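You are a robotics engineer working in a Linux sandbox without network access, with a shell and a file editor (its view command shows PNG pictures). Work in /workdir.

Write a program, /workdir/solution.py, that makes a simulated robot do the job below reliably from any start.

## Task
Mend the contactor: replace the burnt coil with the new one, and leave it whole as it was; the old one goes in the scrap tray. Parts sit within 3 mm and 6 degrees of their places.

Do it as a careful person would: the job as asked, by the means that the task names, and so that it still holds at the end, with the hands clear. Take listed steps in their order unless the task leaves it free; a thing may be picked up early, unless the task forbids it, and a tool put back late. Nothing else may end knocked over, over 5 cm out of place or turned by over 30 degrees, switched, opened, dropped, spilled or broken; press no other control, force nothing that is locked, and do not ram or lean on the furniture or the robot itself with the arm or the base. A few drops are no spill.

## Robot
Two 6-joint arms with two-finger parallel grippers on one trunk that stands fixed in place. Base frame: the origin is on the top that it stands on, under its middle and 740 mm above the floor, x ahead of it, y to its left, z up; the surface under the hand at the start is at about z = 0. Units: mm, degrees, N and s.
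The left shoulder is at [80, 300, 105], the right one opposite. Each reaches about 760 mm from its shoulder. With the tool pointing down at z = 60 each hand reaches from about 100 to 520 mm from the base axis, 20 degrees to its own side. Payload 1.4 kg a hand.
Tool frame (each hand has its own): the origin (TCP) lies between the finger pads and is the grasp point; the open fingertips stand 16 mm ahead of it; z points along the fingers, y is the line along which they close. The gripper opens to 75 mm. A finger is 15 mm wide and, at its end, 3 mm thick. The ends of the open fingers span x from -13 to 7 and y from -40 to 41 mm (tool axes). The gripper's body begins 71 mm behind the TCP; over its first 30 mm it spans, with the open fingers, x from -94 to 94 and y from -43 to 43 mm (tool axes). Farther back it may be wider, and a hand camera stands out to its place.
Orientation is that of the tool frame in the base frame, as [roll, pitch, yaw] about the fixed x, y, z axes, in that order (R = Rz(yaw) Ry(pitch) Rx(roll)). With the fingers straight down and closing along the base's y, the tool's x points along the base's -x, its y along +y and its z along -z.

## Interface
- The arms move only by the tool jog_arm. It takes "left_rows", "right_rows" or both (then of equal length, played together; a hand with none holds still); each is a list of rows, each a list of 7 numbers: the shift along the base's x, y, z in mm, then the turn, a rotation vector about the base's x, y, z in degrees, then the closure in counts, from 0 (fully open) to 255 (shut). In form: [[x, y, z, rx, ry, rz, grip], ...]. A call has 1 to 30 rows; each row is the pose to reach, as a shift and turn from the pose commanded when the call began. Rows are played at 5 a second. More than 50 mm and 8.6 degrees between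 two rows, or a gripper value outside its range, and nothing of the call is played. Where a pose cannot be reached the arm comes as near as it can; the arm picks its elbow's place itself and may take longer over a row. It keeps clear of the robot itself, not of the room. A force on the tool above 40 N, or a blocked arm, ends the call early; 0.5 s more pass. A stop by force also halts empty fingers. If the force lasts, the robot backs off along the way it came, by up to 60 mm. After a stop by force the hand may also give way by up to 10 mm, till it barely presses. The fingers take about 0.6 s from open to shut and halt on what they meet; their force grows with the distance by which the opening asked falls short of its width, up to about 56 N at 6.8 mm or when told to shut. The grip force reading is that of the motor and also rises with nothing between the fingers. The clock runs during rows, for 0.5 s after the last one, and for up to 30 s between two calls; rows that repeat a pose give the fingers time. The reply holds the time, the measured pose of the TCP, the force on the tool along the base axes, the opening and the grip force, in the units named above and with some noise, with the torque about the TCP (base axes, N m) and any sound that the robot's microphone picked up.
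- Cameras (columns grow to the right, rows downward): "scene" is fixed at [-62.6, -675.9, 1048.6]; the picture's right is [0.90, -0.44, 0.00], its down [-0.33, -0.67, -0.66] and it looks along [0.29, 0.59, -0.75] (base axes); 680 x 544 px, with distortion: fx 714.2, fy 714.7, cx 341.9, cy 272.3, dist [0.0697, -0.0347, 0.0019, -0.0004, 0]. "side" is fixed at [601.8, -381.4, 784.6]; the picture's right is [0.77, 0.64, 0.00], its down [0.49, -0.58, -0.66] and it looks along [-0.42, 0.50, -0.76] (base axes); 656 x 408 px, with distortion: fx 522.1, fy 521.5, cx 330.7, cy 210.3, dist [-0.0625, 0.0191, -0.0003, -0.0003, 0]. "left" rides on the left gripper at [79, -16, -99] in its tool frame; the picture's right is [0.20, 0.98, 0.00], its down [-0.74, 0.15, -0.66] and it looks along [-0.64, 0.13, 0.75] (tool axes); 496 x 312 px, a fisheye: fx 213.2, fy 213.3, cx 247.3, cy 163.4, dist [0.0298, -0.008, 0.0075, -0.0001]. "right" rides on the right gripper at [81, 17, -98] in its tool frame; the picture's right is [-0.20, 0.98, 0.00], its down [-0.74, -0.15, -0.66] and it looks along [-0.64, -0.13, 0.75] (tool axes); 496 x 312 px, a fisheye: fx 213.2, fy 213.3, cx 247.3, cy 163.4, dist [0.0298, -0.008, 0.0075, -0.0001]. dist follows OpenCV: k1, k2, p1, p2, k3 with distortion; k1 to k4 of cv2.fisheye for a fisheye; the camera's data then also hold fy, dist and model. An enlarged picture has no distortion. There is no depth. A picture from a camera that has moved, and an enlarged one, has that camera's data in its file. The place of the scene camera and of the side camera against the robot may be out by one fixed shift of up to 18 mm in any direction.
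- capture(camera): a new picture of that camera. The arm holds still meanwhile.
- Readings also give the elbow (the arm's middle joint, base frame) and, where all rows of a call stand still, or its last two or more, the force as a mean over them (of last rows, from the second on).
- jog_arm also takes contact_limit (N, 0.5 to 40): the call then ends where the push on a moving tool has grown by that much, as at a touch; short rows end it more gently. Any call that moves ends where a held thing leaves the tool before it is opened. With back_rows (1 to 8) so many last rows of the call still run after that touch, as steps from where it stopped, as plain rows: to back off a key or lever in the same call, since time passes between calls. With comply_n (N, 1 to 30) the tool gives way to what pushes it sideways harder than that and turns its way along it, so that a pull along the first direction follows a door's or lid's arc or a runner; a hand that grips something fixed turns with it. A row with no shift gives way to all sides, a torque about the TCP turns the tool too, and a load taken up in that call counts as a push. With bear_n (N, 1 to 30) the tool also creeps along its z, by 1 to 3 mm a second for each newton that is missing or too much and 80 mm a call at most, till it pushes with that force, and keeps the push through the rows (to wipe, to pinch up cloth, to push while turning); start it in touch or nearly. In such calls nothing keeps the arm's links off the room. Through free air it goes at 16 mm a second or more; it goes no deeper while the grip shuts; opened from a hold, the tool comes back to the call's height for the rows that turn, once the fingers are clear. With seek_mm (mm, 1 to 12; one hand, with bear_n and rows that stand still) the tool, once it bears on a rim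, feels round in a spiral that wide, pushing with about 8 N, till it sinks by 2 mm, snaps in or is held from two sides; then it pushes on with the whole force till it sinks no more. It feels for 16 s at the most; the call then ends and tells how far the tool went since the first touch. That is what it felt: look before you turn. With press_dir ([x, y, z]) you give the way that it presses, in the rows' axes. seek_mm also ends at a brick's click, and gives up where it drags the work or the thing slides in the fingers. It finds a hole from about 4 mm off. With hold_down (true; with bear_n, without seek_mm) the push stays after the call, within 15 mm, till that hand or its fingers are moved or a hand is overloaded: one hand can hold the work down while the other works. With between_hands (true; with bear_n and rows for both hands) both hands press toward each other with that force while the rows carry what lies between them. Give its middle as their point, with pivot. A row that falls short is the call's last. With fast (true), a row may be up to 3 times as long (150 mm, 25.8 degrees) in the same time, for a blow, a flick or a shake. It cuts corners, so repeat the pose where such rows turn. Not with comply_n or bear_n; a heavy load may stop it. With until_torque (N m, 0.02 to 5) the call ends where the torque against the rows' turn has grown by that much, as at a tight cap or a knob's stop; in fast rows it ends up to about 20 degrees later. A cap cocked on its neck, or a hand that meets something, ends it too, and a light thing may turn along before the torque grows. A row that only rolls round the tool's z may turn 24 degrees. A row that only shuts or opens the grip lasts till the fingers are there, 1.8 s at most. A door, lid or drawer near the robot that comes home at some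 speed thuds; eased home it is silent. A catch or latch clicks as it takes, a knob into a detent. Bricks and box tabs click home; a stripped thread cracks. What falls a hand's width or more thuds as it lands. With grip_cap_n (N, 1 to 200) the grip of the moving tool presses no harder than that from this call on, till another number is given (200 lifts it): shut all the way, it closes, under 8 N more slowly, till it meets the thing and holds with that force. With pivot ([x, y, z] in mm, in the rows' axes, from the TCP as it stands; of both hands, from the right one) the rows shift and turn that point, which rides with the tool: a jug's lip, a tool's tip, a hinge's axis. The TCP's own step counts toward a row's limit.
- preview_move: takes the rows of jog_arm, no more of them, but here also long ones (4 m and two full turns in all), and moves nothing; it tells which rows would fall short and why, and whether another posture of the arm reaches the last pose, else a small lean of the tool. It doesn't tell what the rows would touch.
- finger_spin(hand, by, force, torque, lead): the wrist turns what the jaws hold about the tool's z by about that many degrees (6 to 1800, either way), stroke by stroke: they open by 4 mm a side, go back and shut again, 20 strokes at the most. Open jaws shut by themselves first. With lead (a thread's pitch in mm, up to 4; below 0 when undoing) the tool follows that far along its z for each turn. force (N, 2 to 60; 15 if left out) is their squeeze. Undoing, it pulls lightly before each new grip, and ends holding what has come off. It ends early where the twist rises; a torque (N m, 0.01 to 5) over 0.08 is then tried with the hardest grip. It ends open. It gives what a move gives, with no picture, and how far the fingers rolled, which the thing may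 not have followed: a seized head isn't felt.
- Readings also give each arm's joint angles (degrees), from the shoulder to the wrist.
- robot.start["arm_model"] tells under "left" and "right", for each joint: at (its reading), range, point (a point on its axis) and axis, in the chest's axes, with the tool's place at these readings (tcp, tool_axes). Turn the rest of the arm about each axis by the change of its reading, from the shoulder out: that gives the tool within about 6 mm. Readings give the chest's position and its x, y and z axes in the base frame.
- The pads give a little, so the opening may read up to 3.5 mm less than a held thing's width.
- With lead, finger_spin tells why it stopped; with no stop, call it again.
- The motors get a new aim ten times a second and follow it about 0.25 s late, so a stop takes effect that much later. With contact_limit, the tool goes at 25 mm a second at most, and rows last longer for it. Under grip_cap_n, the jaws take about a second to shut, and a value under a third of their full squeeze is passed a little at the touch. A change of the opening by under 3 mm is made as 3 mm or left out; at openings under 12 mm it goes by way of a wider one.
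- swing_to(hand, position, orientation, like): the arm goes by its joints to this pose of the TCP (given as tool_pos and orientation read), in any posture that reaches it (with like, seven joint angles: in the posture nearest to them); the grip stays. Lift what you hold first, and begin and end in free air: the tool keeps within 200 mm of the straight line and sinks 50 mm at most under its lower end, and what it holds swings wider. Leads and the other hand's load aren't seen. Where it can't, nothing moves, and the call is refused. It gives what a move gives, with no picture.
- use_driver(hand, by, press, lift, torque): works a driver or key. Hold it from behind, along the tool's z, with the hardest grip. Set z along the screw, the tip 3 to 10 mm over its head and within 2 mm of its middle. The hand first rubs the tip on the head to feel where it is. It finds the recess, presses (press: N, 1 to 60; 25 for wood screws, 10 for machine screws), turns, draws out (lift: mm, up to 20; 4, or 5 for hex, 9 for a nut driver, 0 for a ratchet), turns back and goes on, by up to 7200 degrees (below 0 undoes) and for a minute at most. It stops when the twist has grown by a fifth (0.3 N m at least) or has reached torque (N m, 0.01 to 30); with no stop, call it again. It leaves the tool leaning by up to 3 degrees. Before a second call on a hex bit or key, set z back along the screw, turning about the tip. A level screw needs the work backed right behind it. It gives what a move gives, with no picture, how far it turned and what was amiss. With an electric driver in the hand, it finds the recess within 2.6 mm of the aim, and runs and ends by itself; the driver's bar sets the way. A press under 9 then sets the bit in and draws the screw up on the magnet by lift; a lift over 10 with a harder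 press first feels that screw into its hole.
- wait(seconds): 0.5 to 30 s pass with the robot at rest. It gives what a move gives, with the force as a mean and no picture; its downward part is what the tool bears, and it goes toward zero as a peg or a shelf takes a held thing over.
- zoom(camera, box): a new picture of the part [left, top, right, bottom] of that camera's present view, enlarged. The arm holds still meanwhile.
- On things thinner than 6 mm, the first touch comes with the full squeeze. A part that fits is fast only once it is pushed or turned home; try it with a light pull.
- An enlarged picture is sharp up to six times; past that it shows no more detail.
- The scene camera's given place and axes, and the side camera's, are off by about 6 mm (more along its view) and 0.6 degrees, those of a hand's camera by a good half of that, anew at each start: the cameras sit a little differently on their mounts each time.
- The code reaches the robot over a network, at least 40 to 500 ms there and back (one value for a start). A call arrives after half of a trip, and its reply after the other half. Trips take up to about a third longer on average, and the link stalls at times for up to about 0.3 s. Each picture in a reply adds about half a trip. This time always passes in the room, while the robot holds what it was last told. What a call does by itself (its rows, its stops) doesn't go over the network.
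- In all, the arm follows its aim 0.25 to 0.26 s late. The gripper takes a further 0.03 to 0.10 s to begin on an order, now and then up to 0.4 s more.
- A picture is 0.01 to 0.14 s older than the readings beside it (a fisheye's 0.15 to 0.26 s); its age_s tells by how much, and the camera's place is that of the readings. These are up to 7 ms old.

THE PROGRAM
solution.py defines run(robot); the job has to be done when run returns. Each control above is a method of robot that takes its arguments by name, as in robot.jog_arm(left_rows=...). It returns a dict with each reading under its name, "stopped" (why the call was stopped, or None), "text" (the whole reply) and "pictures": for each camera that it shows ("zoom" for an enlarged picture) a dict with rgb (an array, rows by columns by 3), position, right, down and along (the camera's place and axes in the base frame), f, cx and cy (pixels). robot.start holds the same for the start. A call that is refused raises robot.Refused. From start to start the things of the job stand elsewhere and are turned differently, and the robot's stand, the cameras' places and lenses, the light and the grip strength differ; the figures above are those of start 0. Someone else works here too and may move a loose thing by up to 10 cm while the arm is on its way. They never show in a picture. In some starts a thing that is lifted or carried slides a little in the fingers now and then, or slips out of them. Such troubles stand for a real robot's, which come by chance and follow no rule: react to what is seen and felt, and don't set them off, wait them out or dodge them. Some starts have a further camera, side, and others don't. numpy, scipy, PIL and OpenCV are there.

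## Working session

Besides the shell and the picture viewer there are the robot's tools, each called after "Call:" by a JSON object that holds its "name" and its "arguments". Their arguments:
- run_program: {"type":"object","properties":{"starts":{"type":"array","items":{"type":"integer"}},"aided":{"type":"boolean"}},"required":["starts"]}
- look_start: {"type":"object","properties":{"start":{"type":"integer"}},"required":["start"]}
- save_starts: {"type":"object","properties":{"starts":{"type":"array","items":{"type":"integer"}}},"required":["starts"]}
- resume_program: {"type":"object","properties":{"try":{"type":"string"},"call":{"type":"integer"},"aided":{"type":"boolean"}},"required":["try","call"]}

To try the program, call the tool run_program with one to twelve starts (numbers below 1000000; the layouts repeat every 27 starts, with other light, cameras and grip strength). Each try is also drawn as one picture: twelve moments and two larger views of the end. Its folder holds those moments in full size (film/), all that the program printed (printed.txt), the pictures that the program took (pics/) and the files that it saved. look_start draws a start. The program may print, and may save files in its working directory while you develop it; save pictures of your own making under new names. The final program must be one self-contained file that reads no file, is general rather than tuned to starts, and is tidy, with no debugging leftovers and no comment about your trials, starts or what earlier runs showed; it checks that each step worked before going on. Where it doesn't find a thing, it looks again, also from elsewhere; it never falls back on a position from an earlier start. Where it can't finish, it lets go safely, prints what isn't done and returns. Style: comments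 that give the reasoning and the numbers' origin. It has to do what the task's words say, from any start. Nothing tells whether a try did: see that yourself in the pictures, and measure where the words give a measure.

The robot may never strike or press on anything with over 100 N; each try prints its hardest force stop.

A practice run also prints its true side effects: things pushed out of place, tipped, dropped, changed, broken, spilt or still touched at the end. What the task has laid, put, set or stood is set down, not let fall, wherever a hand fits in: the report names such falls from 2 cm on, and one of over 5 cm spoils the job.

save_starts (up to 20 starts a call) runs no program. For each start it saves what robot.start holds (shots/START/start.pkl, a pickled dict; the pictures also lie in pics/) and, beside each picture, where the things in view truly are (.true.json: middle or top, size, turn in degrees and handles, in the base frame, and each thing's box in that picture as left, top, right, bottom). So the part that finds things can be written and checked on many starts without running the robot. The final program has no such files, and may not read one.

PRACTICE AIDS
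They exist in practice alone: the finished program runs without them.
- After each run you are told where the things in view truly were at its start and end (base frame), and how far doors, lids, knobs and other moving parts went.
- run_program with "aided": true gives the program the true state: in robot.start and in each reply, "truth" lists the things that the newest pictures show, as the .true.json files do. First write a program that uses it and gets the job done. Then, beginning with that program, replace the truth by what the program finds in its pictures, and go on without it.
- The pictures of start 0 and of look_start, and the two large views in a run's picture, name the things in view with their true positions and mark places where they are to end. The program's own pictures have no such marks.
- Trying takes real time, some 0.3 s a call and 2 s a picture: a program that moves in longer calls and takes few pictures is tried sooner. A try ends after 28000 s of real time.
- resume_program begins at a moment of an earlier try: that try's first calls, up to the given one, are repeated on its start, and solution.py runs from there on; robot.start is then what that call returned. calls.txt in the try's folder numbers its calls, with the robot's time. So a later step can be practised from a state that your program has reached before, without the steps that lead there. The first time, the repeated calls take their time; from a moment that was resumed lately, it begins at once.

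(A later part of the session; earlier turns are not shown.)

```bash
cd /workdir && cat src/h_job.py
```

```text
# ----------------------------------------------------------------------------------------------
# The job.
# ----------------------------------------------------------------------------------------------

# Lookouts of the left hand (mirrored for the right): position, pitch, yaw. The first three are over 5 cm
# above the contactor and short of the leaflet, wherever those stand. At the last a hand waits, swung aside.
LOOKOUTS = [((220, 300, 165), 0, -25), ((230, 150, 190), 8, -10), ((220, 190, 185), 8, -60),
            ((340, 300, 200), 15, -55), ((210, 360, 165), 0, 35), ((120, 440, 165), 0, 70)]
NARROW = 12  # mm; opened no more than this, the fingers hide least


def gap_between(shape, A, B):
    """How far the corners of a shape at A are from those at B: sideways at its foot, and in height."""
    foot = np.array([(x, y, 0) for x in (shape.low[0], shape.high[0]) for y in (shape.low[1], shape.high[1])])
    gap = apply(A, foot) - apply(B, foot)
    return np.linalg.norm(gap[:, :2], axis=1).max(), gap[:, 2].mean()


class Job:
    def __init__(self, robot):
        self.robot = robot
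        self.hands = [Hand(robot, "left", 1), Hand(robot, "right", -1)]
        self.bench = Bench()
        self.planner = Planner(self.bench, self.hands)
        self.busy = None  # the hand that is away from where it waits
        self.way_up = None  # while that hand is down among things: the height from which it came
        self.fast = False  # whether the cover has been pressed home
        self.shaken = False  # whether the parts in the contactor may have been knocked since they were last seen
        self.failures = 0  # troubles since a part was last put somewhere

    @property
    def load(self):
        return self.busy and self.busy.load

    # -- getting about

    def lookout(self, hand, k):
        (x, y, z), pitch, yaw = LOOKOUTS[k]
        return hand.arm.joints(aimed((x, hand.side * y, z), pitch, hand.side * yaw))

    def travel(self, hand, q):
        """Takes a hand to a posture in free air. Only one hand is out over the work at a time."""
        if self.busy is not hand:
            self.withdraw()
        self.busy = hand
        if np.abs(q - hand.q).max() > 1:
            hand.follow(self.planner.route(hand, q), 14 if hand.load else 32)

    def withdraw(self):
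        if self.busy:
            self.travel(self.busy, self.lookout(self.busy, -1))
        self.busy = None

    def rise(self, hand, height):
        """Goes straight up to this height, or as far as the arm reaches."""
        tools = line(hand.tool, raised(hand.tool, max(height - hand.tool[2, 3], 0)), mm=3)
        reach = np.cumprod(hand.slack(hand.joints_for(tools)) > 0.5).sum()
        if reach:
            hand.straight(tools[reach - 1], pace=6, free=False)
        self.way_up = None

    # -- looking

    def look(self, hand, thing=None, freedom=STANDING):
        """One close view: corrects the hand by the base, and measures its load and this thing anew.

        Returns whether the thing is where it should be; if not, it is no longer known.
        """
        bench, load = self.bench, hand.load
        with_base = (thing is None and load is None) or size((hand.tool[:3, 3] - bench.base.middle)[:2]) < 70
        points = [apply(bench.base.T, BASE.hull)] if with_base else []
        points += [apply(thing.T, thing.shape.hull)] if thing else []
        points += [apply(hand.tool @ hand.hold, load.shape.hull)] if load else []
        view = hand.zoom(np.vstack(points))
        if load:
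            self.check_load(hand, view)
        if with_base:
            fit = hand.measure(view, BASE, bench.base.T, FIXED, bench.scene(but=bench.base))
            if fit.quality > GOOD:
                hand.believe(fit)
            elif thing is None:
                return False
        if thing:
            fit = hand.measure(view, thing.shape, thing.T, freedom, bench.scene(but=thing))
            if fit.count < 60 and fit.quality <= FAIR:
                return thing.known  # it is hidden from here, which tells nothing
            thing.known = fit.quality > FAIR
            if not thing.known:
                return False
            hand.believe(fit)
            thing.T = fit.place
        return True

    def check_load(self, hand, view):
        """Measures how the part sits in the fingers. It can slide along the pads and turn between them."""
        part, best, needed = hand.load, None, GOOD
        scene = hand.in_front()[:1] + [(shape, inv(hand.camera) @ T) for shape, T in self.bench.scene()]
        for slide, spread in [(0, (1.5, 0.7, 1.5, 1.5, 2, 1.5))] + [(slide, (6, 1, 6, 3, 10, 3)) for slide in (0, 10, 20)]:
            guess = inv(hand.camera) @ raised(hand.tool @ hand.hold, -slide)
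            fit = Fit(view, part.shape, guess, spread, scene, inv(hand.hold) @ shift(*PAD))
            if fit.quality > needed:
                best, needed = fit, fit.quality + 0.05
            if fit.quality > SURE:
                break
        if best is None:
            raise Trouble(f"the {part.name} is not seen in the fingers")
        hand.hold = hand.mount @ best.T

    def prepare(self):
        """Lifts the hands from where they start, finds each camera's place on its hand and swings them aside."""
        for hand in (hand for hand in self.hands if hand.mount is hand.listed_mount):
            hand.follow(hand.arm.joints(line(hand.read, hand.arm.forward(self.lookout(hand, 0)))), 32)
            for k in (0, 4, 5):
                self.travel(hand, self.lookout(hand, k))
                if hand.find_mount():
                    break
            hand.open(NARROW)
            self.withdraw()

    def survey(self):
        """Finds the contactor and the leaflet, and charts the bare mat."""
        bench = self.bench
        fits = sorted(filter(None, map(self.find_contactor, self.hands)), key=lambda found: -found[1].quality)
        if not fits:
            raise Trouble("the contactor was not found")
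        gap = between(fits[0][1].place, fits[-1][1].place)
        if size(gap[:3]) > 120 or size(gap[3:]) > 20:  # more than the hands' errors can make
            fits, gap = fits[:1], np.zeros(6)
        # Each hand errs in its own way. The room's frame is laid halfway, and both hands are tied to it.
        middle = moved(fits[0][1].place, gap / 2)
        bench.base.put_at(shift(*middle[:2, 3], 0) @ spin(0, 0, heading(middle)))
        for hand, fit in fits:
            hand.believe(fit)
            hand.anchor(bench.base.T @ spin(0, 0, -heading(fit.place)) @ shift(*-fit.place[:2, 3], 0))
        for part in (bench.old, bench.spring, bench.carrier, bench.cover):
            part.put_at(bench.seat(part))
        bench.sights.clear()
        self.look_round((0, 1))
        # The robot's own mast stands where the readings put it, which is a little off in the room's frame.
        offsets = [hand.tool_at(q) - hand.arm.forward(q) for hand in self.hands for q in [self.lookout(hand, 1)]]
        bench.stand.T = shift(*np.mean(offsets, axis=0)[:2, 3], 0)
        bench.place_leaflet()

    def find_contactor(self, hand):
        """Its fault label, 18 x 80 mm of yellow, gives it away; so do the leaflet's drawings, till they are fitted."""
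        bench, whole = self.bench, Thing("contactor", WHOLE)
        for k in range(3):
            self.travel(hand, self.lookout(hand, k))
            bench.glance(hand)
            labels = [patch.mean(0) for patch in bench.yellow_patches(8) if 15 < len(patch) < 250]
            for label in sorted(labels, key=size)[:4]:
                fit = bench.recognise(hand, whole, label, 80, bench.lies(whole, label))
                if fit:
                    return hand, fit
        return None

    def go_and_see(self, hand, k):
        """Takes a hand to a lookout, unless something stands there, and corrects it by the base."""
        q = self.lookout(hand, k)
        if min(self.planner.body_room(hand, q[None])[0],
               self.planner.room(apply(hand.tool_at(q), finger_points(NARROW))).min()) < 15:
            return False
        self.travel(hand, q)
        if hand.width > NARROW + 5:
            hand.open(NARROW)
        if hand.faces(self.bench.base.middle):
            self.look(hand)
        return True

    def look_round(self, lookouts):
        """Adds the sights from these lookouts to the chart, and returns its odd patches."""
        for hand, k in product(self.hands, lookouts):
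            if self.go_and_see(hand, k):
                self.bench.glance(hand)
        return self.bench.chart()

    def pick_out(self, hand, thing, centre, reach, thorough=True):
        """Whether the hand, as it stands, finds the thing near this point."""
        lists = self.bench.lies(thing, centre)
        fit = hand.faces(centre) and self.bench.recognise(hand, thing, centre, reach, lists if thorough else [next(lists)])
        if fit:
            hand.believe(fit)
            # The shapes look the same after a half turn, so the heading that is nearer to the old one is kept.
            flip = thing.T is not None and thing.shape is not SPRING and abs(heading(inv(fit.place) @ thing.T)) > 90
            thing.put_at(fit.place @ spin(0, 0, 180 * flip))
        return bool(fit)

    def seek(self, thing, centre, reach, views, thorough=True):
        """Looks for the thing near a point from so many of the lookouts that see it best."""
        def distance(choice):
            hand, k = choice
            X = apply(inv(hand.tool_at(self.lookout(hand, k)) @ hand.mount), centre)
            return size(X) ** 2 / max(X[2], 1) + 1000 * (not hand.lens.shows(X) or X[1] > 0.35 * X[2])  # the fingers' side
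        for hand, k in sorted(product(self.hands, range(len(LOOKOUTS) - 1)), key=distance):
            if views and self.go_and_see(hand, k):
                if self.pick_out(hand, thing, centre, reach, thorough):
                    return True
                views -= 1
        return False

    def find(self, thing):
        """Looks for a thing where it was last, then wherever the chart has an odd patch, from ever more lookouts."""
        bench = self.bench
        if thing.T is not None:
            centre = thing.middle * (1, 1, 0)
            if self.busy and self.pick_out(self.busy, thing, centre, 75) or self.seek(thing, centre, 60, views=1):
                return
            bench.sights.clear()
        for lookouts, views in (((), 1) if bench.sights else ((0, 1), 1)), ((2, 3, 4), 2):
            centres = self.look_round(lookouts)
            if thing.T is not None:
                centres = sorted(centres + [other.middle * (1, 1, 0) for other in (bench.base, bench.tray) if other.known],
                                 key=lambda centre: size(centre - thing.middle))
            if any(self.seek(thing, centre, 55, views, thorough) for thorough in (False, True)[:1 + (thing.T is not None)]
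                   for centre in centres):
                bench.chart()
                return
        bench.sights.clear()
        raise Trouble(f"the {thing.name} was not found")

    # -- taking and putting

    def is_in(self, part, place):
        """Whether the part, as last seen, is in this place."""
        bench = self.bench
        if not part.known or place == "tray" and bench.tray.T is None:
            return False
        if place == "seat":
            gap = between(part.like(bench.seat(part), part.T), part.T)
            return size(gap[:2]) < 2.4 and abs(gap[2]) < 1.6 and size(gap[3:]) < 4.5  # 3 mm and 6 degrees are asked
        if place == "tray":
            x, y, _ = apply(inv(bench.tray.T), part.middle)
            return abs(x) < 50 and abs(y) < 35 and part.heights.min() < 8
        return part.heights.min() < 7 and bench.base.distance(apply(part.T, part.skin)).min() > 0

    def steer(self, hand, part, now, goal, tolerance):
        """Looks and corrects till now() is within tolerance of goal(); both are poses of this part.

        The joints stick and slip by some tenths of a millimetre, so this is a matter of trying till it fits.
        """
        for attempt in range(12):
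            if not self.look(hand, None if hand.load else part, SEATED):
                raise Trouble("the work is not seen")
            sideways, height = gap_between(part.shape, now(), goal())
            if sideways < tolerance * (1 + attempt / 8) and -1 - attempt / 8 < height < 1 + tolerance:
                return
            hand.nudge(goal() @ inv(now()) @ hand.tool, now()[:3, 3])
        raise Trouble("the hand does not settle")

    def take(self, part, place):
        """Grips the part and lifts it into free air. Returns early where it has been moved meanwhile."""
        hand, grasp, width, column = self.planner.taking(part, place)
        planned, freedom = part.T, STANDING if self.is_in(part, "table") else SEATED
        self.shaken |= freedom is SEATED and not self.is_in(part, "seat")
        self.travel(hand, hand.joints_for(raised(planned @ grasp, column.empty)))
        hand.open(column.opening)

        def target():
            """The grasp keeps the planned heading, which matters where the part is round."""
            return part.like(part.T, planned)
        if not self.look(hand, part, freedom) or gap_between(part.shape, planned, target())[0] > 8:
            return
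        hand.straight(raised(target() @ grasp, column.empty))
        self.way_up = hand.tool[2, 3]
        if size(hand.straight(raised(target() @ grasp, 2))[:3]) > 10:
            raise Trouble(f"the fingers met something beside the {part.name}")
        self.steer(hand, part, lambda: hand.tool @ inv(grasp), target, 1.3)
        hand.shut(part.force)
        if abs(hand.width - width) > 4:
            raise Trouble(f"the fingers did not close on the {part.name}")
        hand.load, hand.hold, start = part, inv(hand.tool) @ part.T, hand.tool
        part.put_at(None, known=False)
        self.way_up, self.fast = start[2, 3] + column.loaded, False
        hand.straight(raised(start, 7), pace=4, free=False)
        for force in range(6, 36, 3):  # a tight part needs up to 25 N; the arm stops itself at 40
            if hand.tool[2, 3] > start[2, 3] + 3.5:
                break
            if hand.bear(force) or force == 33:
                raise Trouble(f"the {part.name} does not come free")
        hand.straight(raised(start, column.loaded), pace=6, free=False)
        self.way_up = None
        self.look(hand)

    def put(self, hand, place):
        """Takes the load to this place, or to a stop on the way, and leaves it there, unless the place has changed."""
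        part, bench = hand.load, self.bench
        place, goal, column = self.planner.leaving(hand, place)
        self.travel(hand, hand.joints_for(raised(goal, column.loaded) @ inv(hand.hold)))
        if place == "tray":
            planned = bench.tray.T
            if not (self.look(hand, bench.tray) or self.pick_out(hand, bench.tray, planned[:3, 3], 110)):
                bench.strike_out(planned[:3, 3], 190)  # someone may have moved it by 100 mm
                return
            if gap_between(TRAY, planned, bench.tray.T)[0] > 12:
                return
            goal = bench.tray.T @ inv(planned) @ goal
        elif place == "table":
            self.look(hand)
            if not bench.still_bare(hand, apply(goal, part.shape.middle), part.radius + 10):
                bench.strike_out(apply(goal, part.shape.middle), part.radius)
                return
        self.way_up = (raised(goal, column.loaded) @ inv(hand.hold))[2, 3]
        if place != "seat":
            self.set_down(hand, goal)
        elif not self.insert(hand, goal, column.loaded):
            return
        self.release(hand, column.opening, column.empty)
        self.look(hand, part, SEATED)
        self.failures = 0

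    def release(self, hand, opening, rise):
        hand.load.put_at(hand.tool @ hand.hold, known=False)
        self.way_up = hand.tool[2, 3] + rise
        hand.open(opening)
        self.rise(hand, self.way_up)

    def set_down(self, hand, goal):
        """Away from the contactor the table's height is known to about 5 mm, so the last stretch goes by touch."""
        hand.straight(raised(goal, 8) @ inv(hand.hold))
        if not hand.lower(25) or (hand.tool @ hand.hold)[2, 3] > goal[2, 3] + 12:
            self.bench.strike_out(goal[:3, 3], hand.load.radius)
            raise Trouble(f"the {hand.load.name} does not get down to the table")

    def insert(self, hand, seat, top):
        """Lines the part up just over its guides and lets it down. Returns False if what is under it is amiss."""
        part, bench = hand.load, self.bench

        def now():
            return hand.tool @ hand.hold

        def height():
            return now()[2, 3] - seat[2, 3]
        self.steer(hand, part, now, lambda: raised(part.like(seat, now()), min(height(), top)), 3)
        under = bench.parts[bench.parts.index(part) - 1]
        if self.shaken and under is not bench.old:
            self.shaken = False
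            if not (self.look(hand, under, SEATED) and self.is_in(under, "seat")):
                self.way_up = None
                return False
        for attempt in range(4):
            # Each new attempt aims 1 mm aside, in case the pictures mislead.
            goal = shift(*min(attempt, 1) * apply(spin(0, 0, 120 * attempt), (1, 0, 0))) @ seat
            self.steer(hand, part, now, lambda: raised(part.like(goal, now()), part.entry + 2.5), 0.7)
            # The spring's ring is so low that its rim cannot be told from its floor by touch.
            if hand.lower(height() - part.entry + 3.5) or part.round:
                hand.feel_round()
            if 8 < height() < part.entry - 1.5:
                hand.straight(raised(part.like(seat, now()), 3) @ inv(hand.hold), pace=5, free=False)
            hand.lower(height() + 3)
            self.look(hand)
            if part is bench.cover and height() < 8:
                self.press(hand)
                return True
            if height() < 1.5:
                return True
        self.shaken = True
        raise Trouble(f"the {part.name} stops short of its seat")

    def press(self, hand):
        """Pushes till the cover snaps on, which takes 25 N at most."""
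        for force in range(10, 35, 4):
            stop = hand.bear(-force)
            snapped = "snap" in hand.reply["text"]
            if stop or snapped:
                break
        hand.relax()
        if not snapped:
            # The microphone may have missed it. A pull of 4 N is too little to open it again.
            start = hand.tool[2, 3]
            hand.bear(4)
            hand.relax()
            if hand.tool[2, 3] > start + 2.5:
                raise Trouble("the cover has not snapped on")
        self.fast = True

    def unload(self):
        """The last resort with a load that can be brought nowhere: it is lowered onto whatever is under it."""
        if self.load:
            hand = self.busy
            for _ in range(25):
                if hand.straight(raised(hand.tool, -12), pace=5, free=False)[2] < -9:
                    break
            hand.relax()
            self.release(hand, hand.width + 13, 2 * hand.load.radius)

    def recover(self):
        """After a trouble: backs out the way the hand came, and finds out whether it still has its load."""
        hand, part = self.busy, self.load
        if hand is None:
            return
        hand.friction = FRICTION  # what was learned while something was in the way is wrong
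        hand.relax()
        if part and hand.width < NARROW:
            # It has fallen, so it is now somewhere under the fingertips.
            part.put_at(hand.tool @ hand.hold, known=False)
            part.T = raised(part.T, -min(part.heights.min(), part.heights.max() - hand.tool[2, 3] + 30))
            hand.open(NARROW)
            self.way_up, self.shaken = max(hand.tool[2, 3] + 20, self.way_up or 0, 120), True
        elif not part and hand.grip == 255:
            hand.open(max(hand.width, 30) + 13)
        if self.way_up is not None:
            self.rise(hand, self.way_up)
        if self.failures > 4:
            self.unload()

    # -- the order of the work

    def remaining(self):
        """The steps still to do, as (part, place), in the leaflet's order."""
        bench = self.bench
        steps = [(bench.old, "tray")] + [(part, "seat") for part in bench.parts[1:]]
        while steps and self.is_in(*steps[0]) and (steps[0][0] is not bench.cover or self.fast):
            steps.pop(0)
        return steps

    def advance(self):
        """Does the one thing that the state of the bench calls for. Returns whether the job is done."""
        bench = self.bench
        if not bench.leaflet.known:
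            self.prepare()
            self.survey()
        lost = [thing for thing in [bench.tray, *bench.parts] if not thing.known and thing is not self.load]
        if lost:
            self.put(self.busy, "table") if self.load else self.find(lost[0])
            return False
        steps = self.remaining()
        if not steps:
            self.withdraw()
            return True
        # Whatever is on the contactor out of its turn goes to the table first, from the top down.
        top = max((part for part, _ in steps if part.known and not self.is_in(part, "table")),
                  key=lambda part: part.heights.max(), default=steps[0][0])
        part, place = steps[0] if top is steps[0][0] else (top, "table")
        if self.load:
            self.put(self.busy, place if self.load is part and self.failures < 2 else "table")
        else:
            self.take(part, place)
        return False

    def run(self):
        """Eight takes and eight puts do the job; the other rounds are for mishaps."""
        troubles, trouble = (Trouble, self.robot.Refused, np.linalg.LinAlgError), None
        for _ in range(120):
            try:
                if trouble:
                    self.recover()
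                trouble = None
                if self.advance():
                    print("The contactor is mended, and the burnt coil is in the scrap tray.")
                    return
            except troubles as error:
                trouble, self.failures = error, self.failures + 1
                if self.failures > 8:
                    break
            self.planner.whim = self.failures
        for step in (self.recover, self.unload, self.withdraw):
            try:
                step()
            except troubles as error:
                print(f"Could not clear the hands away: {error}")
        left = [f"{part.name} into {'the scrap tray' if place == 'tray' else 'its seat'}" for part, place in self.remaining()]
        print(f"Giving up ({trouble or 'too many mishaps'}). Not done: {', '.join(left) or 'clearing the hands away'}.")


def run(robot):
    Job(robot).run()
```

```bash
cd /workdir && cat src/a_geometry.py src/b_models.py src/c_vision.py
```

```text
from collections import namedtuple
from functools import lru_cache
from itertools import product

import cv2
import numpy as np
from numpy.linalg import inv
from scipy.sparse.csgraph import dijkstra
from scipy.spatial import ConvexHull
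from scipy.spatial.transform import Rotation


# ----------------------------------------------------------------------------------------------
# Poses are 4 x 4 matrices, in mm; angles are in degrees.
# ----------------------------------------------------------------------------------------------

def pose(R=np.eye(3), p=(0, 0, 0)):
    T = np.eye(4)
    T[:3, :3], T[:3, 3] = R, p
    return T


def shift(x, y, z):
    return pose(p=(x, y, z))


def spin(x, y, z):
    """The turn by a rotation vector."""
    return pose(Rotation.from_rotvec([x, y, z], degrees=True).as_matrix())


def apply(T, points):
    return np.asarray(points, float) @ T[:3, :3].T + T[:3, 3]


def carried(poses, points):
    """The same points for each of an array of poses."""
    return points @ poses[:, :3, :3].transpose(0, 2, 1) + poses[:, None, :3, 3]


def raised(T, height):
    return shift(0, 0, height) @ T


def twist(d):
    """The pose of a shift d[:3] and a rotation vector d[3:]."""
    return shift(*d[:3]) @ spin(*d[3:])


def untwist(T):
    return np.r_[T[:3, 3], Rotation.from_matrix(T[:3, :3]).as_rotvec(degrees=True)]


def between(A, B):
    """Shift and rotation vector, both in the outer axes, that take pose A to pose B."""
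    return np.r_[B[:3, 3] - A[:3, 3], untwist(pose(B[:3, :3] @ A[:3, :3].T))[3:]]


def moved(A, d):
    """The inverse of between()."""
    return pose(spin(*d[3:])[:3, :3] @ A[:3, :3], A[:3, 3] + d[:3])


def size(v):
    return float(np.linalg.norm(v))


def lean(T):
    """How far a pose's z stands from the vertical."""
    return float(np.degrees(np.arccos(np.clip(T[2, 2], -1, 1))))


def heading(T):
    return float(np.degrees(np.arctan2(T[1, 0] - T[0, 1], T[0, 0] + T[1, 1])))


def line(A, B, mm=8.0, degrees=4.0):
    """Poses at even steps from A (left out) to B."""
    d = between(A, B)
    n = int(max(1, np.ceil(size(d[:3]) / mm), np.ceil(size(d[3:]) / degrees)))
    k = np.arange(1, n + 1)[:, None] / n
    T = np.tile(np.eye(4), (n, 1, 1))
    T[:, :3, :3] = Rotation.from_rotvec(k * d[3:], degrees=True).as_matrix() @ A[:3, :3]
    T[:, :3, 3] = A[:3, 3] + k * d[:3]
    return T


class Solid:
    """A convex body of one colour: the hull of some points."""

    def __init__(self, points, colour, outlined=True):
        self.points, self.colour = np.array(points, float), np.array(colour, float)
        hull = ConvexHull(self.points)
        faces = hull.equations
        same = np.abs(faces[:, None] - faces[None]).max(2) < 1e-5
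        self.planes = faces[same.argmax(1) == np.arange(len(faces))]
        on = np.abs(self.points @ self.planes[:, :3].T + self.planes[:, 3]) < 1e-5
        self.edges = [(self.points[i], self.points[j]) for i in hull.vertices for j in hull.vertices
                      if outlined and i < j and (on[i] & on[j]).sum() >= 2]

    def distance(self, points):
        """No more than each point's distance from the body, and negative inside it."""
        return (points @ self.planes[:, :3].T + self.planes[:, 3]).max(-1)

    def placed(self, T):
        return Solid(apply(T, self.points), self.colour, bool(self.edges))


def both(a):
    return (-a, a)


def side(sign, a, b):
    return tuple(sorted((sign * a, sign * b)))


def block(x, y, z, colour, top=0.0, foot=0.0, outlined=True):
    """A box over these ranges, its top and foot chamfered by so much."""
    levels = {(z[0], foot), (z[0] + foot, 0), (z[1] - top, 0), (z[1], top)}
    return Solid([(a, b, h) for h, e in sorted(levels) for a in (x[0] + e, x[1] - e) for b in (y[0] + e, y[1] - e)],
                 colour, outlined)


def disc(x, y, radius, z, colour):
    a = np.radians(np.arange(12) * 30)
    return Solid([(x + radius * np.cos(t), y + radius * np.sin(t), h) for t in a for h in z], colour)


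class Shape:
    """Solids that move together, with sample points along their edges."""

    def __init__(self, solids, step=1.5, keep=None):
        self.solids = solids
        points, tangents = [np.zeros((0, 3))], [np.zeros((0, 3))]
        for a, b in (edge for solid in solids for edge in solid.edges):
            length = size(b - a)
            if length > 1.2:
                n = max(1, int(length / step))
                points.append(a + np.outer((np.arange(n) + 0.5) / n, b - a))
                tangents.append(np.tile((b - a) / length, (n, 1)))
        self.points, self.tangents = np.vstack(points), np.vstack(tangents)
        if keep is not None:
            wanted = keep(self.points)
            self.points, self.tangents = self.points[wanted], self.tangents[wanted]
        corners = np.vstack([solid.points for solid in solids])
        self.hull = corners[ConvexHull(corners).vertices]
        self.low, self.high = corners.min(0), corners.max(0)
        self.middle = (self.low + self.high) / 2

    def outline(self, T):
        """Points and tangents of the edges, for the shape at T in a camera's frame."""
        return apply(T, self.points), self.tangents @ T[:3, :3].T

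    def cast(self, origin, rays):
        """Depth, colour and normal of what each ray meets first."""
        depth, colour, normal = np.full(len(rays), np.inf), np.zeros((len(rays), 3)), np.zeros((len(rays), 3))
        for solid in self.solids:
            slope = rays @ solid.planes[:, :3].T
            slope[np.abs(slope) < 1e-12] = 1e-12
            t = -(solid.planes[:, :3] @ origin + solid.planes[:, 3]) / slope
            enter = np.where(slope < 0, t, -np.inf)
            face, enter = enter.argmax(1), enter.max(1)
            hit = (enter < np.where(slope > 0, t, np.inf).min(1)) & (enter > 0) & (enter < depth)
            depth[hit], colour[hit], normal[hit] = enter[hit], solid.colour, solid.planes[face[hit], :3]
        return depth, colour, normal


class Helix(Shape):
    """A right-hand spring about z, with flat ends. Its outline depends on where it is seen from."""

    def __init__(self, radius, wire, height, turns, flat, colour):
        self.solids, self.wire, self.colour = [], wire, np.array(colour, float)
        k = np.linspace(0, turns, turns * 80)
        rise = np.clip((k - flat) / (turns - 2 * flat), 0, 1)
        self.core = np.c_[radius * np.sin(2 * np.pi * k), -radius * np.cos(2 * np.pi * k), wire + (height - 2 * wire) * rise]
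        along = np.gradient(self.core, axis=0)
        self.points, self.tangents = self.core, along / np.linalg.norm(along, axis=1)[:, None]
        a = np.radians(np.arange(16) * 22.5)
        self.hull = np.array([((radius + wire) * np.cos(t), (radius + wire) * np.sin(t), h)
                              for t in a for h in (0, height)])
        self.low, self.high = self.hull.min(0), self.hull.max(0)
        self.middle = (self.low + self.high) / 2

    def outline(self, T):
        X, along = super().outline(T)
        out = np.cross(along, X)
        out *= self.wire / np.linalg.norm(out, axis=1)[:, None]
        return np.vstack([X + out, X - out]), np.vstack([along, along])

    def cast(self, origin, rays):
        length = np.linalg.norm(rays, axis=1)
        to = self.core - origin
        ahead = (rays / length[:, None]) @ to.T
        # The wire is taken as a string of beads, a little thinner so that it leaves its own outline free.
        hit = (to ** 2).sum(1) - ahead ** 2 < (0.93 * self.wire) ** 2
        depth = np.where(hit & (ahead > 0), ahead + self.wire, np.inf).min(1) / length
        return depth, np.tile(self.colour, (len(rays), 1)), np.zeros((len(rays), 3))


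# ----------------------------------------------------------------------------------------------
# The things of the job. Sizes are measured from enlarged pictures of the parts (to about 0.3 mm);
# colours are how they look in even light. Each part's origin is the middle of its foot, z up, and
# x runs as in the contactor, whose fault label lies towards -x.
# ----------------------------------------------------------------------------------------------

MAT = (105, 150, 185)
PLATE, YELLOW, BLACK, GREY, WHITE = (205, 205, 205), (225, 205, 60), (58, 58, 62), (160, 168, 178), (235, 235, 232)
IRON, RED, COPPER, BLUE, FINGER = (85, 95, 105), (215, 65, 60), (175, 85, 35), (60, 80, 220), (70, 70, 72)
STEEL, TAB = (165, 168, 170), (150, 35, 15)  # the carrier's copper tabs mirror its red block
PRINT = 0.05  # a label is a very thin solid


def base_solids():
    """The bolted plate with the housing's lower half: rim, two guide walls, the fixed core."""
    solids = [block((-75, 60), both(65), (0, 8), PLATE, top=1.5),
              block((-70, -52), both(40), (8, 8 + PRINT), YELLOW),
              block(both(41.7), both(27.5), (8, 20), BLACK),
              block(both(6), both(10), (20, 46), IRON, top=1.5)]
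    for s in (-1, 1):
        solids += [block(side(s, 39, 42), both(28), (20, 24), BLACK),
                   block(both(39), side(s, 25, 28), (20, 24), BLACK),
                   block(side(s, 32.5, 38.5), both(24.5), (20, 64), BLACK, top=2),
                   block(side(s, 24, 31), both(10), (20, 46), IRON)]
        solids += [block(side(s, 26, 32.5), side(t, 10.6, 14.6), (20, 64), BLACK, top=1.4) for t in (-1, 1)]
    return solids


def cover_solids():
    solids = [block(both(42), both(28), (0, 70), GREY, top=0.8),
              block(both(22.5), both(28), (70, 89), WHITE, top=0.8),
              block(both(5.5), both(8), (89, 89 + PRINT), BLACK)]
    for s in (-1, 1):
        solids += [block(side(s, 42, 42 + PRINT), (y - 5, y + 5), (52, 60), BLACK) for y in (-17, 0, 17)]
        solids += [disc(s * 32.5, y, 5.75, (70, 70 + PRINT), BLACK) for y in (-17, 0, 17)]
        solids += [block(both(28), side(s, 28, 28 + PRINT), (23.5, 55.5), PLATE)]
    return solids


def carrier_solids():
    solids = [block(both(31), both(9.5), (14, 22.8), IRON),
              block(both(5.5), both(9.5), (0, 14), IRON, foot=2),
              block(both(16), both(20), (14, 46), RED, top=1.5, foot=1.5),
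              block(both(3.5), both(5.8), (46, 50), BLUE)]
    for s in (-1, 1):
        solids += [block(side(s, 24, 31), both(9.5), (0, 14), IRON, foot=0.6)]
        solids += [block(side(s, 16, 27), (y - 4, y + 4), (31, 32.5), TAB) for y in (-13.5, 0, 13.5)]
    return solids


def coil_solids(bobbin, winding, label, terminal):
    a = np.radians(np.arange(25) * 15)
    solids = [block(both(19), both(23), z, bobbin) for z in ((0, 3), (25, 28))]
    solids += [Solid([(s * (12.1 + 6.5 * np.cos(t)), r * (15.2 + 6.5 * np.sin(t)), z)
                      for s in (-1, 1) for r in (-1, 1) for t in a[:7:2] for z in (3, 25)], winding)]
    solids += [block(both(6.6), both(10.6), z, 0.45 * np.array(bobbin)) for z in ((28, 28 + PRINT), (-PRINT, 0))]
    solids += [Solid([(r * np.cos(t), r * np.sin(t), z) for t in a[k:k + 2] for r in (16, 18.2) for z in (28, 31)],
                     bobbin) for k in range(24)]
    for s in (-1, 1):
        solids += [block(side(s, 18.6, 18.6 + PRINT), both(10), (9, 20), label),
                   block(both(4), side(s, 18.2, 22), (28, 28.3), terminal)]
    return solids


def tray_solids():
    solids = [block(both(64), both(49), (0, 3), YELLOW)]
    for s in (-1, 1):
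        solids += [block(side(s, 64, 70), both(55), (0, 35), YELLOW), block(both(64), side(s, 49, 55), (0, 35), YELLOW)]
    return solids


@lru_cache(maxsize=None)
def finger_shape(width):
    """Both fingers in the tool's frame at this opening. The pad's end runs from x = -7.5 to 4.6."""
    def section(s, z, thick):
        k, pad = (16 - z) / 51, width / 2 + 0.03 * (16 - z)
        front, back = 4.6 + 2.3 * k, -7.5 - 40.3 * k
        return [(front, s * pad, z), (back, s * pad, z), (front, s * (pad + thick), z),
                (back / 2, s * (pad + thick / 2), z)]
    solids = [Solid(section(s, *a) + section(s, *b), FINGER) for s in (-1, 1)
              for a, b in (((16, 3.6), (-10, 6.3)), ((-10, 6.3), (-45, 18.1)))]
    solids += [Solid(section(s, -45, 18.1) + section(s, -55, 23) + section(s, -66, 20), FINGER) for s in (-1, 1)]
    solids.append(block((-94, 0), both(45), (-101, -66), FINGER, outlined=False))
    return Shape(solids, keep=lambda p: (p[:, 2] > -36) & (np.abs(p[:, 2] + 10) > 0.01))


@lru_cache(maxsize=None)
def finger_points(width):
    return Shape(finger_shape(width).solids, step=4).points


BASE = Shape(base_solids())
COVER = Shape(cover_solids())
CARRIER = Shape(carrier_solids())
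NEW_COIL = Shape(coil_solids(WHITE, COPPER, YELLOW, (200, 165, 60)))
OLD_COIL = Shape(coil_solids((115, 80, 58), (55, 52, 52), (175, 120, 55), BLACK))
SPRING = Helix(13.8, 0.95, 20, 5, 0.7, STEEL)
TRAY = Shape(tray_solids(), step=3)
WHOLE = Shape(BASE.solids + [solid.placed(shift(0, 0, 24)) for solid in COVER.solids])
LEAFLET = Shape([Solid([(x, y, z) for x, z in ((-97, 0), (97, 0), (30, 265)) for y in both(210)], WHITE, False)])
# The robot's own mast and the plates under its arms, with 10 mm to spare.
STAND = Shape([disc(0, 0, 58, (0, 90), BLACK), disc(0, 0, 40, (90, 900), BLACK)]
              + [block((10, 110), side(s, 190, 410), (0, 20), BLACK) for s in (-1, 1)], step=100)


# ----------------------------------------------------------------------------------------------
# Vision: a shape's edges are projected into a picture and drawn to the edges found there.
# ----------------------------------------------------------------------------------------------

class View:
    """A picture without distortion; T is the camera's pose, as well as it is known."""

    def __init__(self, picture, scale=1.0):
        self.rgb, self.f = cv2.resize(picture["rgb"], None, fx=scale, fy=scale, interpolation=cv2.INTER_AREA), scale * picture["f"]
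        self.centre = (np.array([picture["cx"], picture["cy"]]) + 0.5) * scale - 0.5
        axes = np.array([picture["right"], picture["down"], picture["along"]]).T
        self.T = pose(Rotation.from_matrix(axes).as_matrix(), picture["position"])
        self.smooth = cv2.GaussianBlur(self.rgb.astype(np.float32), (0, 0), 0.7)

    def pixels(self, X):
        return X[..., :2] / np.maximum(X[..., 2:], 1e-3) * self.f + self.centre

    def rays(self, uv):
        return np.c_[(uv - self.centre) / self.f, np.ones(len(uv))]

    def inside(self, uv, border=3):
        return ((uv > border) & (uv < np.array(self.rgb.shape[1::-1]) - 1 - border)).all(-1)

    def on_level(self, uv, z):
        """Where these pixels' rays cross the height z."""
        rays = self.rays(np.asarray(uv, float)) @ self.T[:3, :3].T
        return self.T[:3, 3] + rays * ((z - self.T[2, 3]) / np.minimum(rays[:, 2:], -1e-3))


class WideView(View):
    """A hand camera's whole picture, through its fisheye lens."""

    def __init__(self, picture):
        super().__init__(picture)
        self.dist = picture["dist"]

    def pixels(self, X):
        r = np.linalg.norm(X[..., :2], axis=-1, keepdims=True) + 1e-9
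        angle = np.minimum(np.arctan2(r, X[..., 2:]), 1.5)
        return X[..., :2] / r * self.radius(angle) + self.centre

    def radius(self, angle):
        return self.f * angle * np.polyval([*self.dist[::-1], 1], angle ** 2)

    def rays(self, uv):
        angles, r = np.linspace(0, 1.5, 100), np.linalg.norm(uv - self.centre, axis=1)[:, None] + 1e-9
        return np.c_[(uv - self.centre) / r * np.tan(np.interp(r, self.radius(angles), angles)), np.ones(len(uv))]

    def shows(self, X):
        """The lens's round picture ends about 65 degrees from its axis, and is poor beyond 60."""
        return self.inside(self.pixels(X)) & (X[..., 2] > 0.5 * np.linalg.norm(X, axis=-1))

    def box_for(self, X):
        """The box to enlarge so that these points show, as far as they lie within the lens's angle.

        An enlargement is the undistorted square round the box's corners, which towards the lens's rim is
        much wider than the box. So the box's sides are moved till its corners span just the points.
        """
        def sides(span):
            (left, top), (right, bottom), (x, y) = *span, span.mean(0)
            uv = self.pixels(np.array([(left, y, 1), (x, top, 1), (right, y, 1), (x, bottom, 1)]))
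            return uv[range(4), [0, 1, 0, 1]].reshape(2, 2)
        flat = X[:, :2] / np.maximum(X[:, 2:], 1e-3)
        flat /= np.maximum(np.linalg.norm(flat, axis=1)[:, None] / np.tan(np.radians(60)), 1)
        wanted = sides(np.array([flat.min(0), flat.max(0)])) + [[-5], [5]]
        box, limit = wanted.copy(), np.array(self.rgb.shape[1::-1])
        for _ in range(20):
            corners = self.rays(np.array([(u, v) for u in box[:, 0] for v in box[:, 1]]))[:, :2]
            box += 0.4 * (wanted - sides(np.array([corners.min(0), corners.max(0)])))
            low = np.clip(np.minimum(box[0], box.mean(0) - 12), 0, limit - 24)
            box = np.array([low, np.clip(box[1], low + 24, limit)])
        return [int(round(v)) for v in box.ravel()]


def trace(scene, rays):
    """Depth, colour, normal and index of what each ray meets; scene lists (shape, pose in the camera)."""
    depth, normal = np.full(len(rays), np.inf), np.zeros((len(rays), 3))
    colour, which = np.tile(np.array(MAT, float), (len(rays), 1)), np.full(len(rays), -1)
    for k, (shape, T) in enumerate(scene):
        corners = apply(T, shape.hull)
        near = np.arange(len(rays))
        if corners[:, 2].min() > 1:
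            flat = corners[:, :2] / corners[:, 2:]
            near = np.flatnonzero(((rays[:, :2] >= flat.min(0)) & (rays[:, :2] <= flat.max(0))).all(1))
        if len(near) and corners[:, 2].max() > 1:
            d, c, n = shape.cast(inv(T)[:3, 3], rays[near] @ T[:3, :3])
            first = d < depth[near]
            i = near[first]
            depth[i], colour[i], normal[i], which[i] = d[first], c[first], n[first] @ T[:3, :3].T, k
    return depth, colour, normal, which


def hue(colour):
    """Colour without its brightness; the added 30 keeps the grain of dark pixels out of it."""
    return (colour + 10) / (colour.sum(-1, keepdims=True) + 30)


class Edges:
    """The edge points of a shape that a view should show, with the colours due on their two sides."""

    def __init__(self, view, shape, T, others=()):
        scene = [(shape, T), *others]
        X, along = shape.outline(T)
        uv = view.pixels(X)
        tangent = view.pixels(X + 0.01 * along) - uv
        length = np.linalg.norm(tangent, axis=1)
        # An edge that points at the camera has no direction in the picture.
        i = np.flatnonzero((X[:, 2] > 20) & view.inside(uv) & (length > 0.002 * view.f / np.abs(X[:, 2])))
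        i = i[trace(scene, view.rays(uv[i]))[0] > X[i, 2] - 0.35]
        normal = np.c_[-tangent[i, 1], tangent[i, 0]] / length[i, None]
        a, b = (trace(scene, view.rays(uv[i] + s * 0.8 * normal)) for s in (-1, 1))
        # It shows only where colour, facing or depth differ across it.
        real = ((np.abs(a[1] - b[1]).max(1) > 1) | (np.linalg.norm(a[2] - b[2], axis=1) > 0.9)
                | (np.abs(np.minimum(a[0], 1e4) - np.minimum(b[0], 1e4)) > 5))
        self.view, self.X, self.uv, self.normal = view, X[i][real], uv[i][real], normal[real]
        before, after = a[1][real], b[1][real]
        # Shading changes brightness up to about twofold, so only a larger step has a sure sign.
        ratio = np.log(after.sum(1) / before.sum(1))
        self.brighter = np.sign(ratio) * (np.abs(ratio) > 0.75)
        step = hue(after) - hue(before)
        self.tint = step * (np.linalg.norm(step, axis=1) > 0.07)[:, None]
        self.sure = (self.brighter != 0) | self.tint.any(1)

    def __len__(self):
        return len(self.X)

    def candidates(self, reach, count):
        """Offsets (pixels, along the normal) and weights of the best edges within reach of each point."""
        s = np.arange(-reach - 2, reach + 3.0)
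        tangent = np.c_[self.normal[:, 1], -self.normal[:, 0]]
        strip = 0
        for k in (-1.5, 0, 1.5):
            at = (self.uv[:, None] + s[:, None] * self.normal[:, None] + k * tangent[:, None]).astype(np.float32)
            strip = strip + cv2.remap(self.view.smooth, at[..., 0], at[..., 1], cv2.INTER_LINEAR,
                                      borderMode=cv2.BORDER_REPLICATE) / 3
        slope = (strip[:, 2:] - strip[:, :-2]) / 2
        right = slope.sum(2) * self.brighter[:, None] >= 0
        right &= np.einsum("nsk,nk->ns", hue(strip[:, 2:]) - hue(strip[:, :-2]), self.tint) >= 0
        r = np.linalg.norm(slope, axis=2)
        a, b, c = r[:, :-2], r[:, 1:-1], r[:, 2:]
        # 2.5 grey levels a pixel is above the grain; from 6 on, more contrast adds little weight.
        strength = np.where((b >= a) & (b > c) & (b > 2.5) & right[:, 1:-1], b, 0)
        pick = np.arange(len(r))[:, None], np.argsort(-strength, axis=1)[:, :count]
        strength = strength[pick]
        fine = 0.5 * (a - c)[pick] / np.minimum((a - 2 * b + c)[pick], -1e-6) * (strength > 0)
        return pick[1] - reach + fine, strength / (strength + 6)

    def jacobian(self, T):
        """Pixels along each normal for a small twist of the frame T."""
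        X, n = self.X, self.normal
        g = self.view.f * np.c_[n / X[:, 2:], -(n * X[:, :2]).sum(1) / X[:, 2] ** 2]
        return np.c_[g @ T[:3, :3], np.radians(np.cross(X - T[:3, 3], g)) @ T[:3, :3]]


class Fit:
    """The pose T of a shape in a camera's frame, from a guess and the spread of its error.

    The spread is six standard deviations (or a 6 x 6 root of the covariance) for the shift and turn
    of the frame `about`, which is given in the shape's own frame. quality is the share of the edges
    that were found where the result puts them.
    """

    def __init__(self, view, shape, guess, spread, others=(), about=np.eye(4), wide=1):
        root = np.diag(spread) if np.ndim(spread) == 1 else np.asarray(spread)
        frame0 = frame = guess @ about
        self.T, self.quality, self.count, self.information = guess, 0.0, 0, np.zeros((6, 6))
        for reach in [None] * wide + [8, 4]:
            edges = Edges(view, shape, frame @ inv(about), others)
            if len(edges) < 12:
                self.quality, self.count = 0.0, 0
                return
            plain = edges.jacobian(frame)
            self.J, self.prior = plain @ root, np.linalg.solve(root, untwist(inv(frame0) @ frame))
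            # Neighbouring points share their errors, so they count as 120 independent ones at most.
            self.share = min(1, 120 / len(edges))
            if reach is None:
                u = self.search(edges)
            else:
                self.offsets, self.weights = edges.candidates(reach, 3)
                u, _, weight, found = self.refine(np.zeros(6), reach / 3, 0.9)
                judged = edges.sure if edges.sure.sum() >= 30 else np.ones(len(edges), bool)
                # A few points fit something by chance, so ten more count as not found.
                self.quality, self.count = (found[judged] > 0.15).sum() / (judged.sum() + 10), len(edges)
                self.information = plain.T @ (plain * weight[:, None])
            frame = frame @ twist(root @ u)
            self.T = frame @ inv(about)

    def refine(self, u, first, last):
        """Least squares with soft matches, whose width in pixels shrinks from first to last."""
        for width in np.geomspace(first, last, 8):
            match = self.weights * np.exp(-0.5 * ((self.offsets - (self.J @ u)[:, None]) / width) ** 2)
            total = match.sum(1)
            weight = total / (total + 0.1) * self.share / width ** 2
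            aim = (match * self.offsets).sum(1) / (total + 1e-9)
            u = np.linalg.solve(self.J.T @ (self.J * weight[:, None]) + np.eye(6),
                                self.J.T @ (weight * aim) - self.prior)
        found = match.max(1)
        return u, found.sum() * self.share - 0.5 * ((u + self.prior) ** 2).sum(), weight, found

    def search(self, edges):
        """Scores many poses within the spread and refines the best, so that a near edge cannot trap the fit."""
        reach = int(np.clip(2.5 * np.linalg.norm(self.J, axis=1).max(), 6, 60))
        self.offsets, self.weights = edges.candidates(reach, 8)
        random = np.random.default_rng(0)
        trials = 1.2 * random.normal(size=(3000, 6))
        trials[0] = 0
        width, some = max(1.5, reach / 10), random.permutation(len(edges))[:300]
        grid = np.arange(-reach - 1, reach + 2)
        table = (self.weights[some, :, None] * np.exp(-0.5 * ((grid - self.offsets[some, :, None]) / width) ** 2)).max(1)
        table[:, [0, -1]] = 0
        at = np.clip(np.rint(trials @ self.J[some].T).astype(int) + reach + 1, 0, len(grid) - 1)
        best = np.argsort(-table[np.arange(len(some)), at].sum(1))[:20]
        return max((self.refine(trials[k], width, 1.2) for k in best), key=lambda r: r[1])[0]
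```

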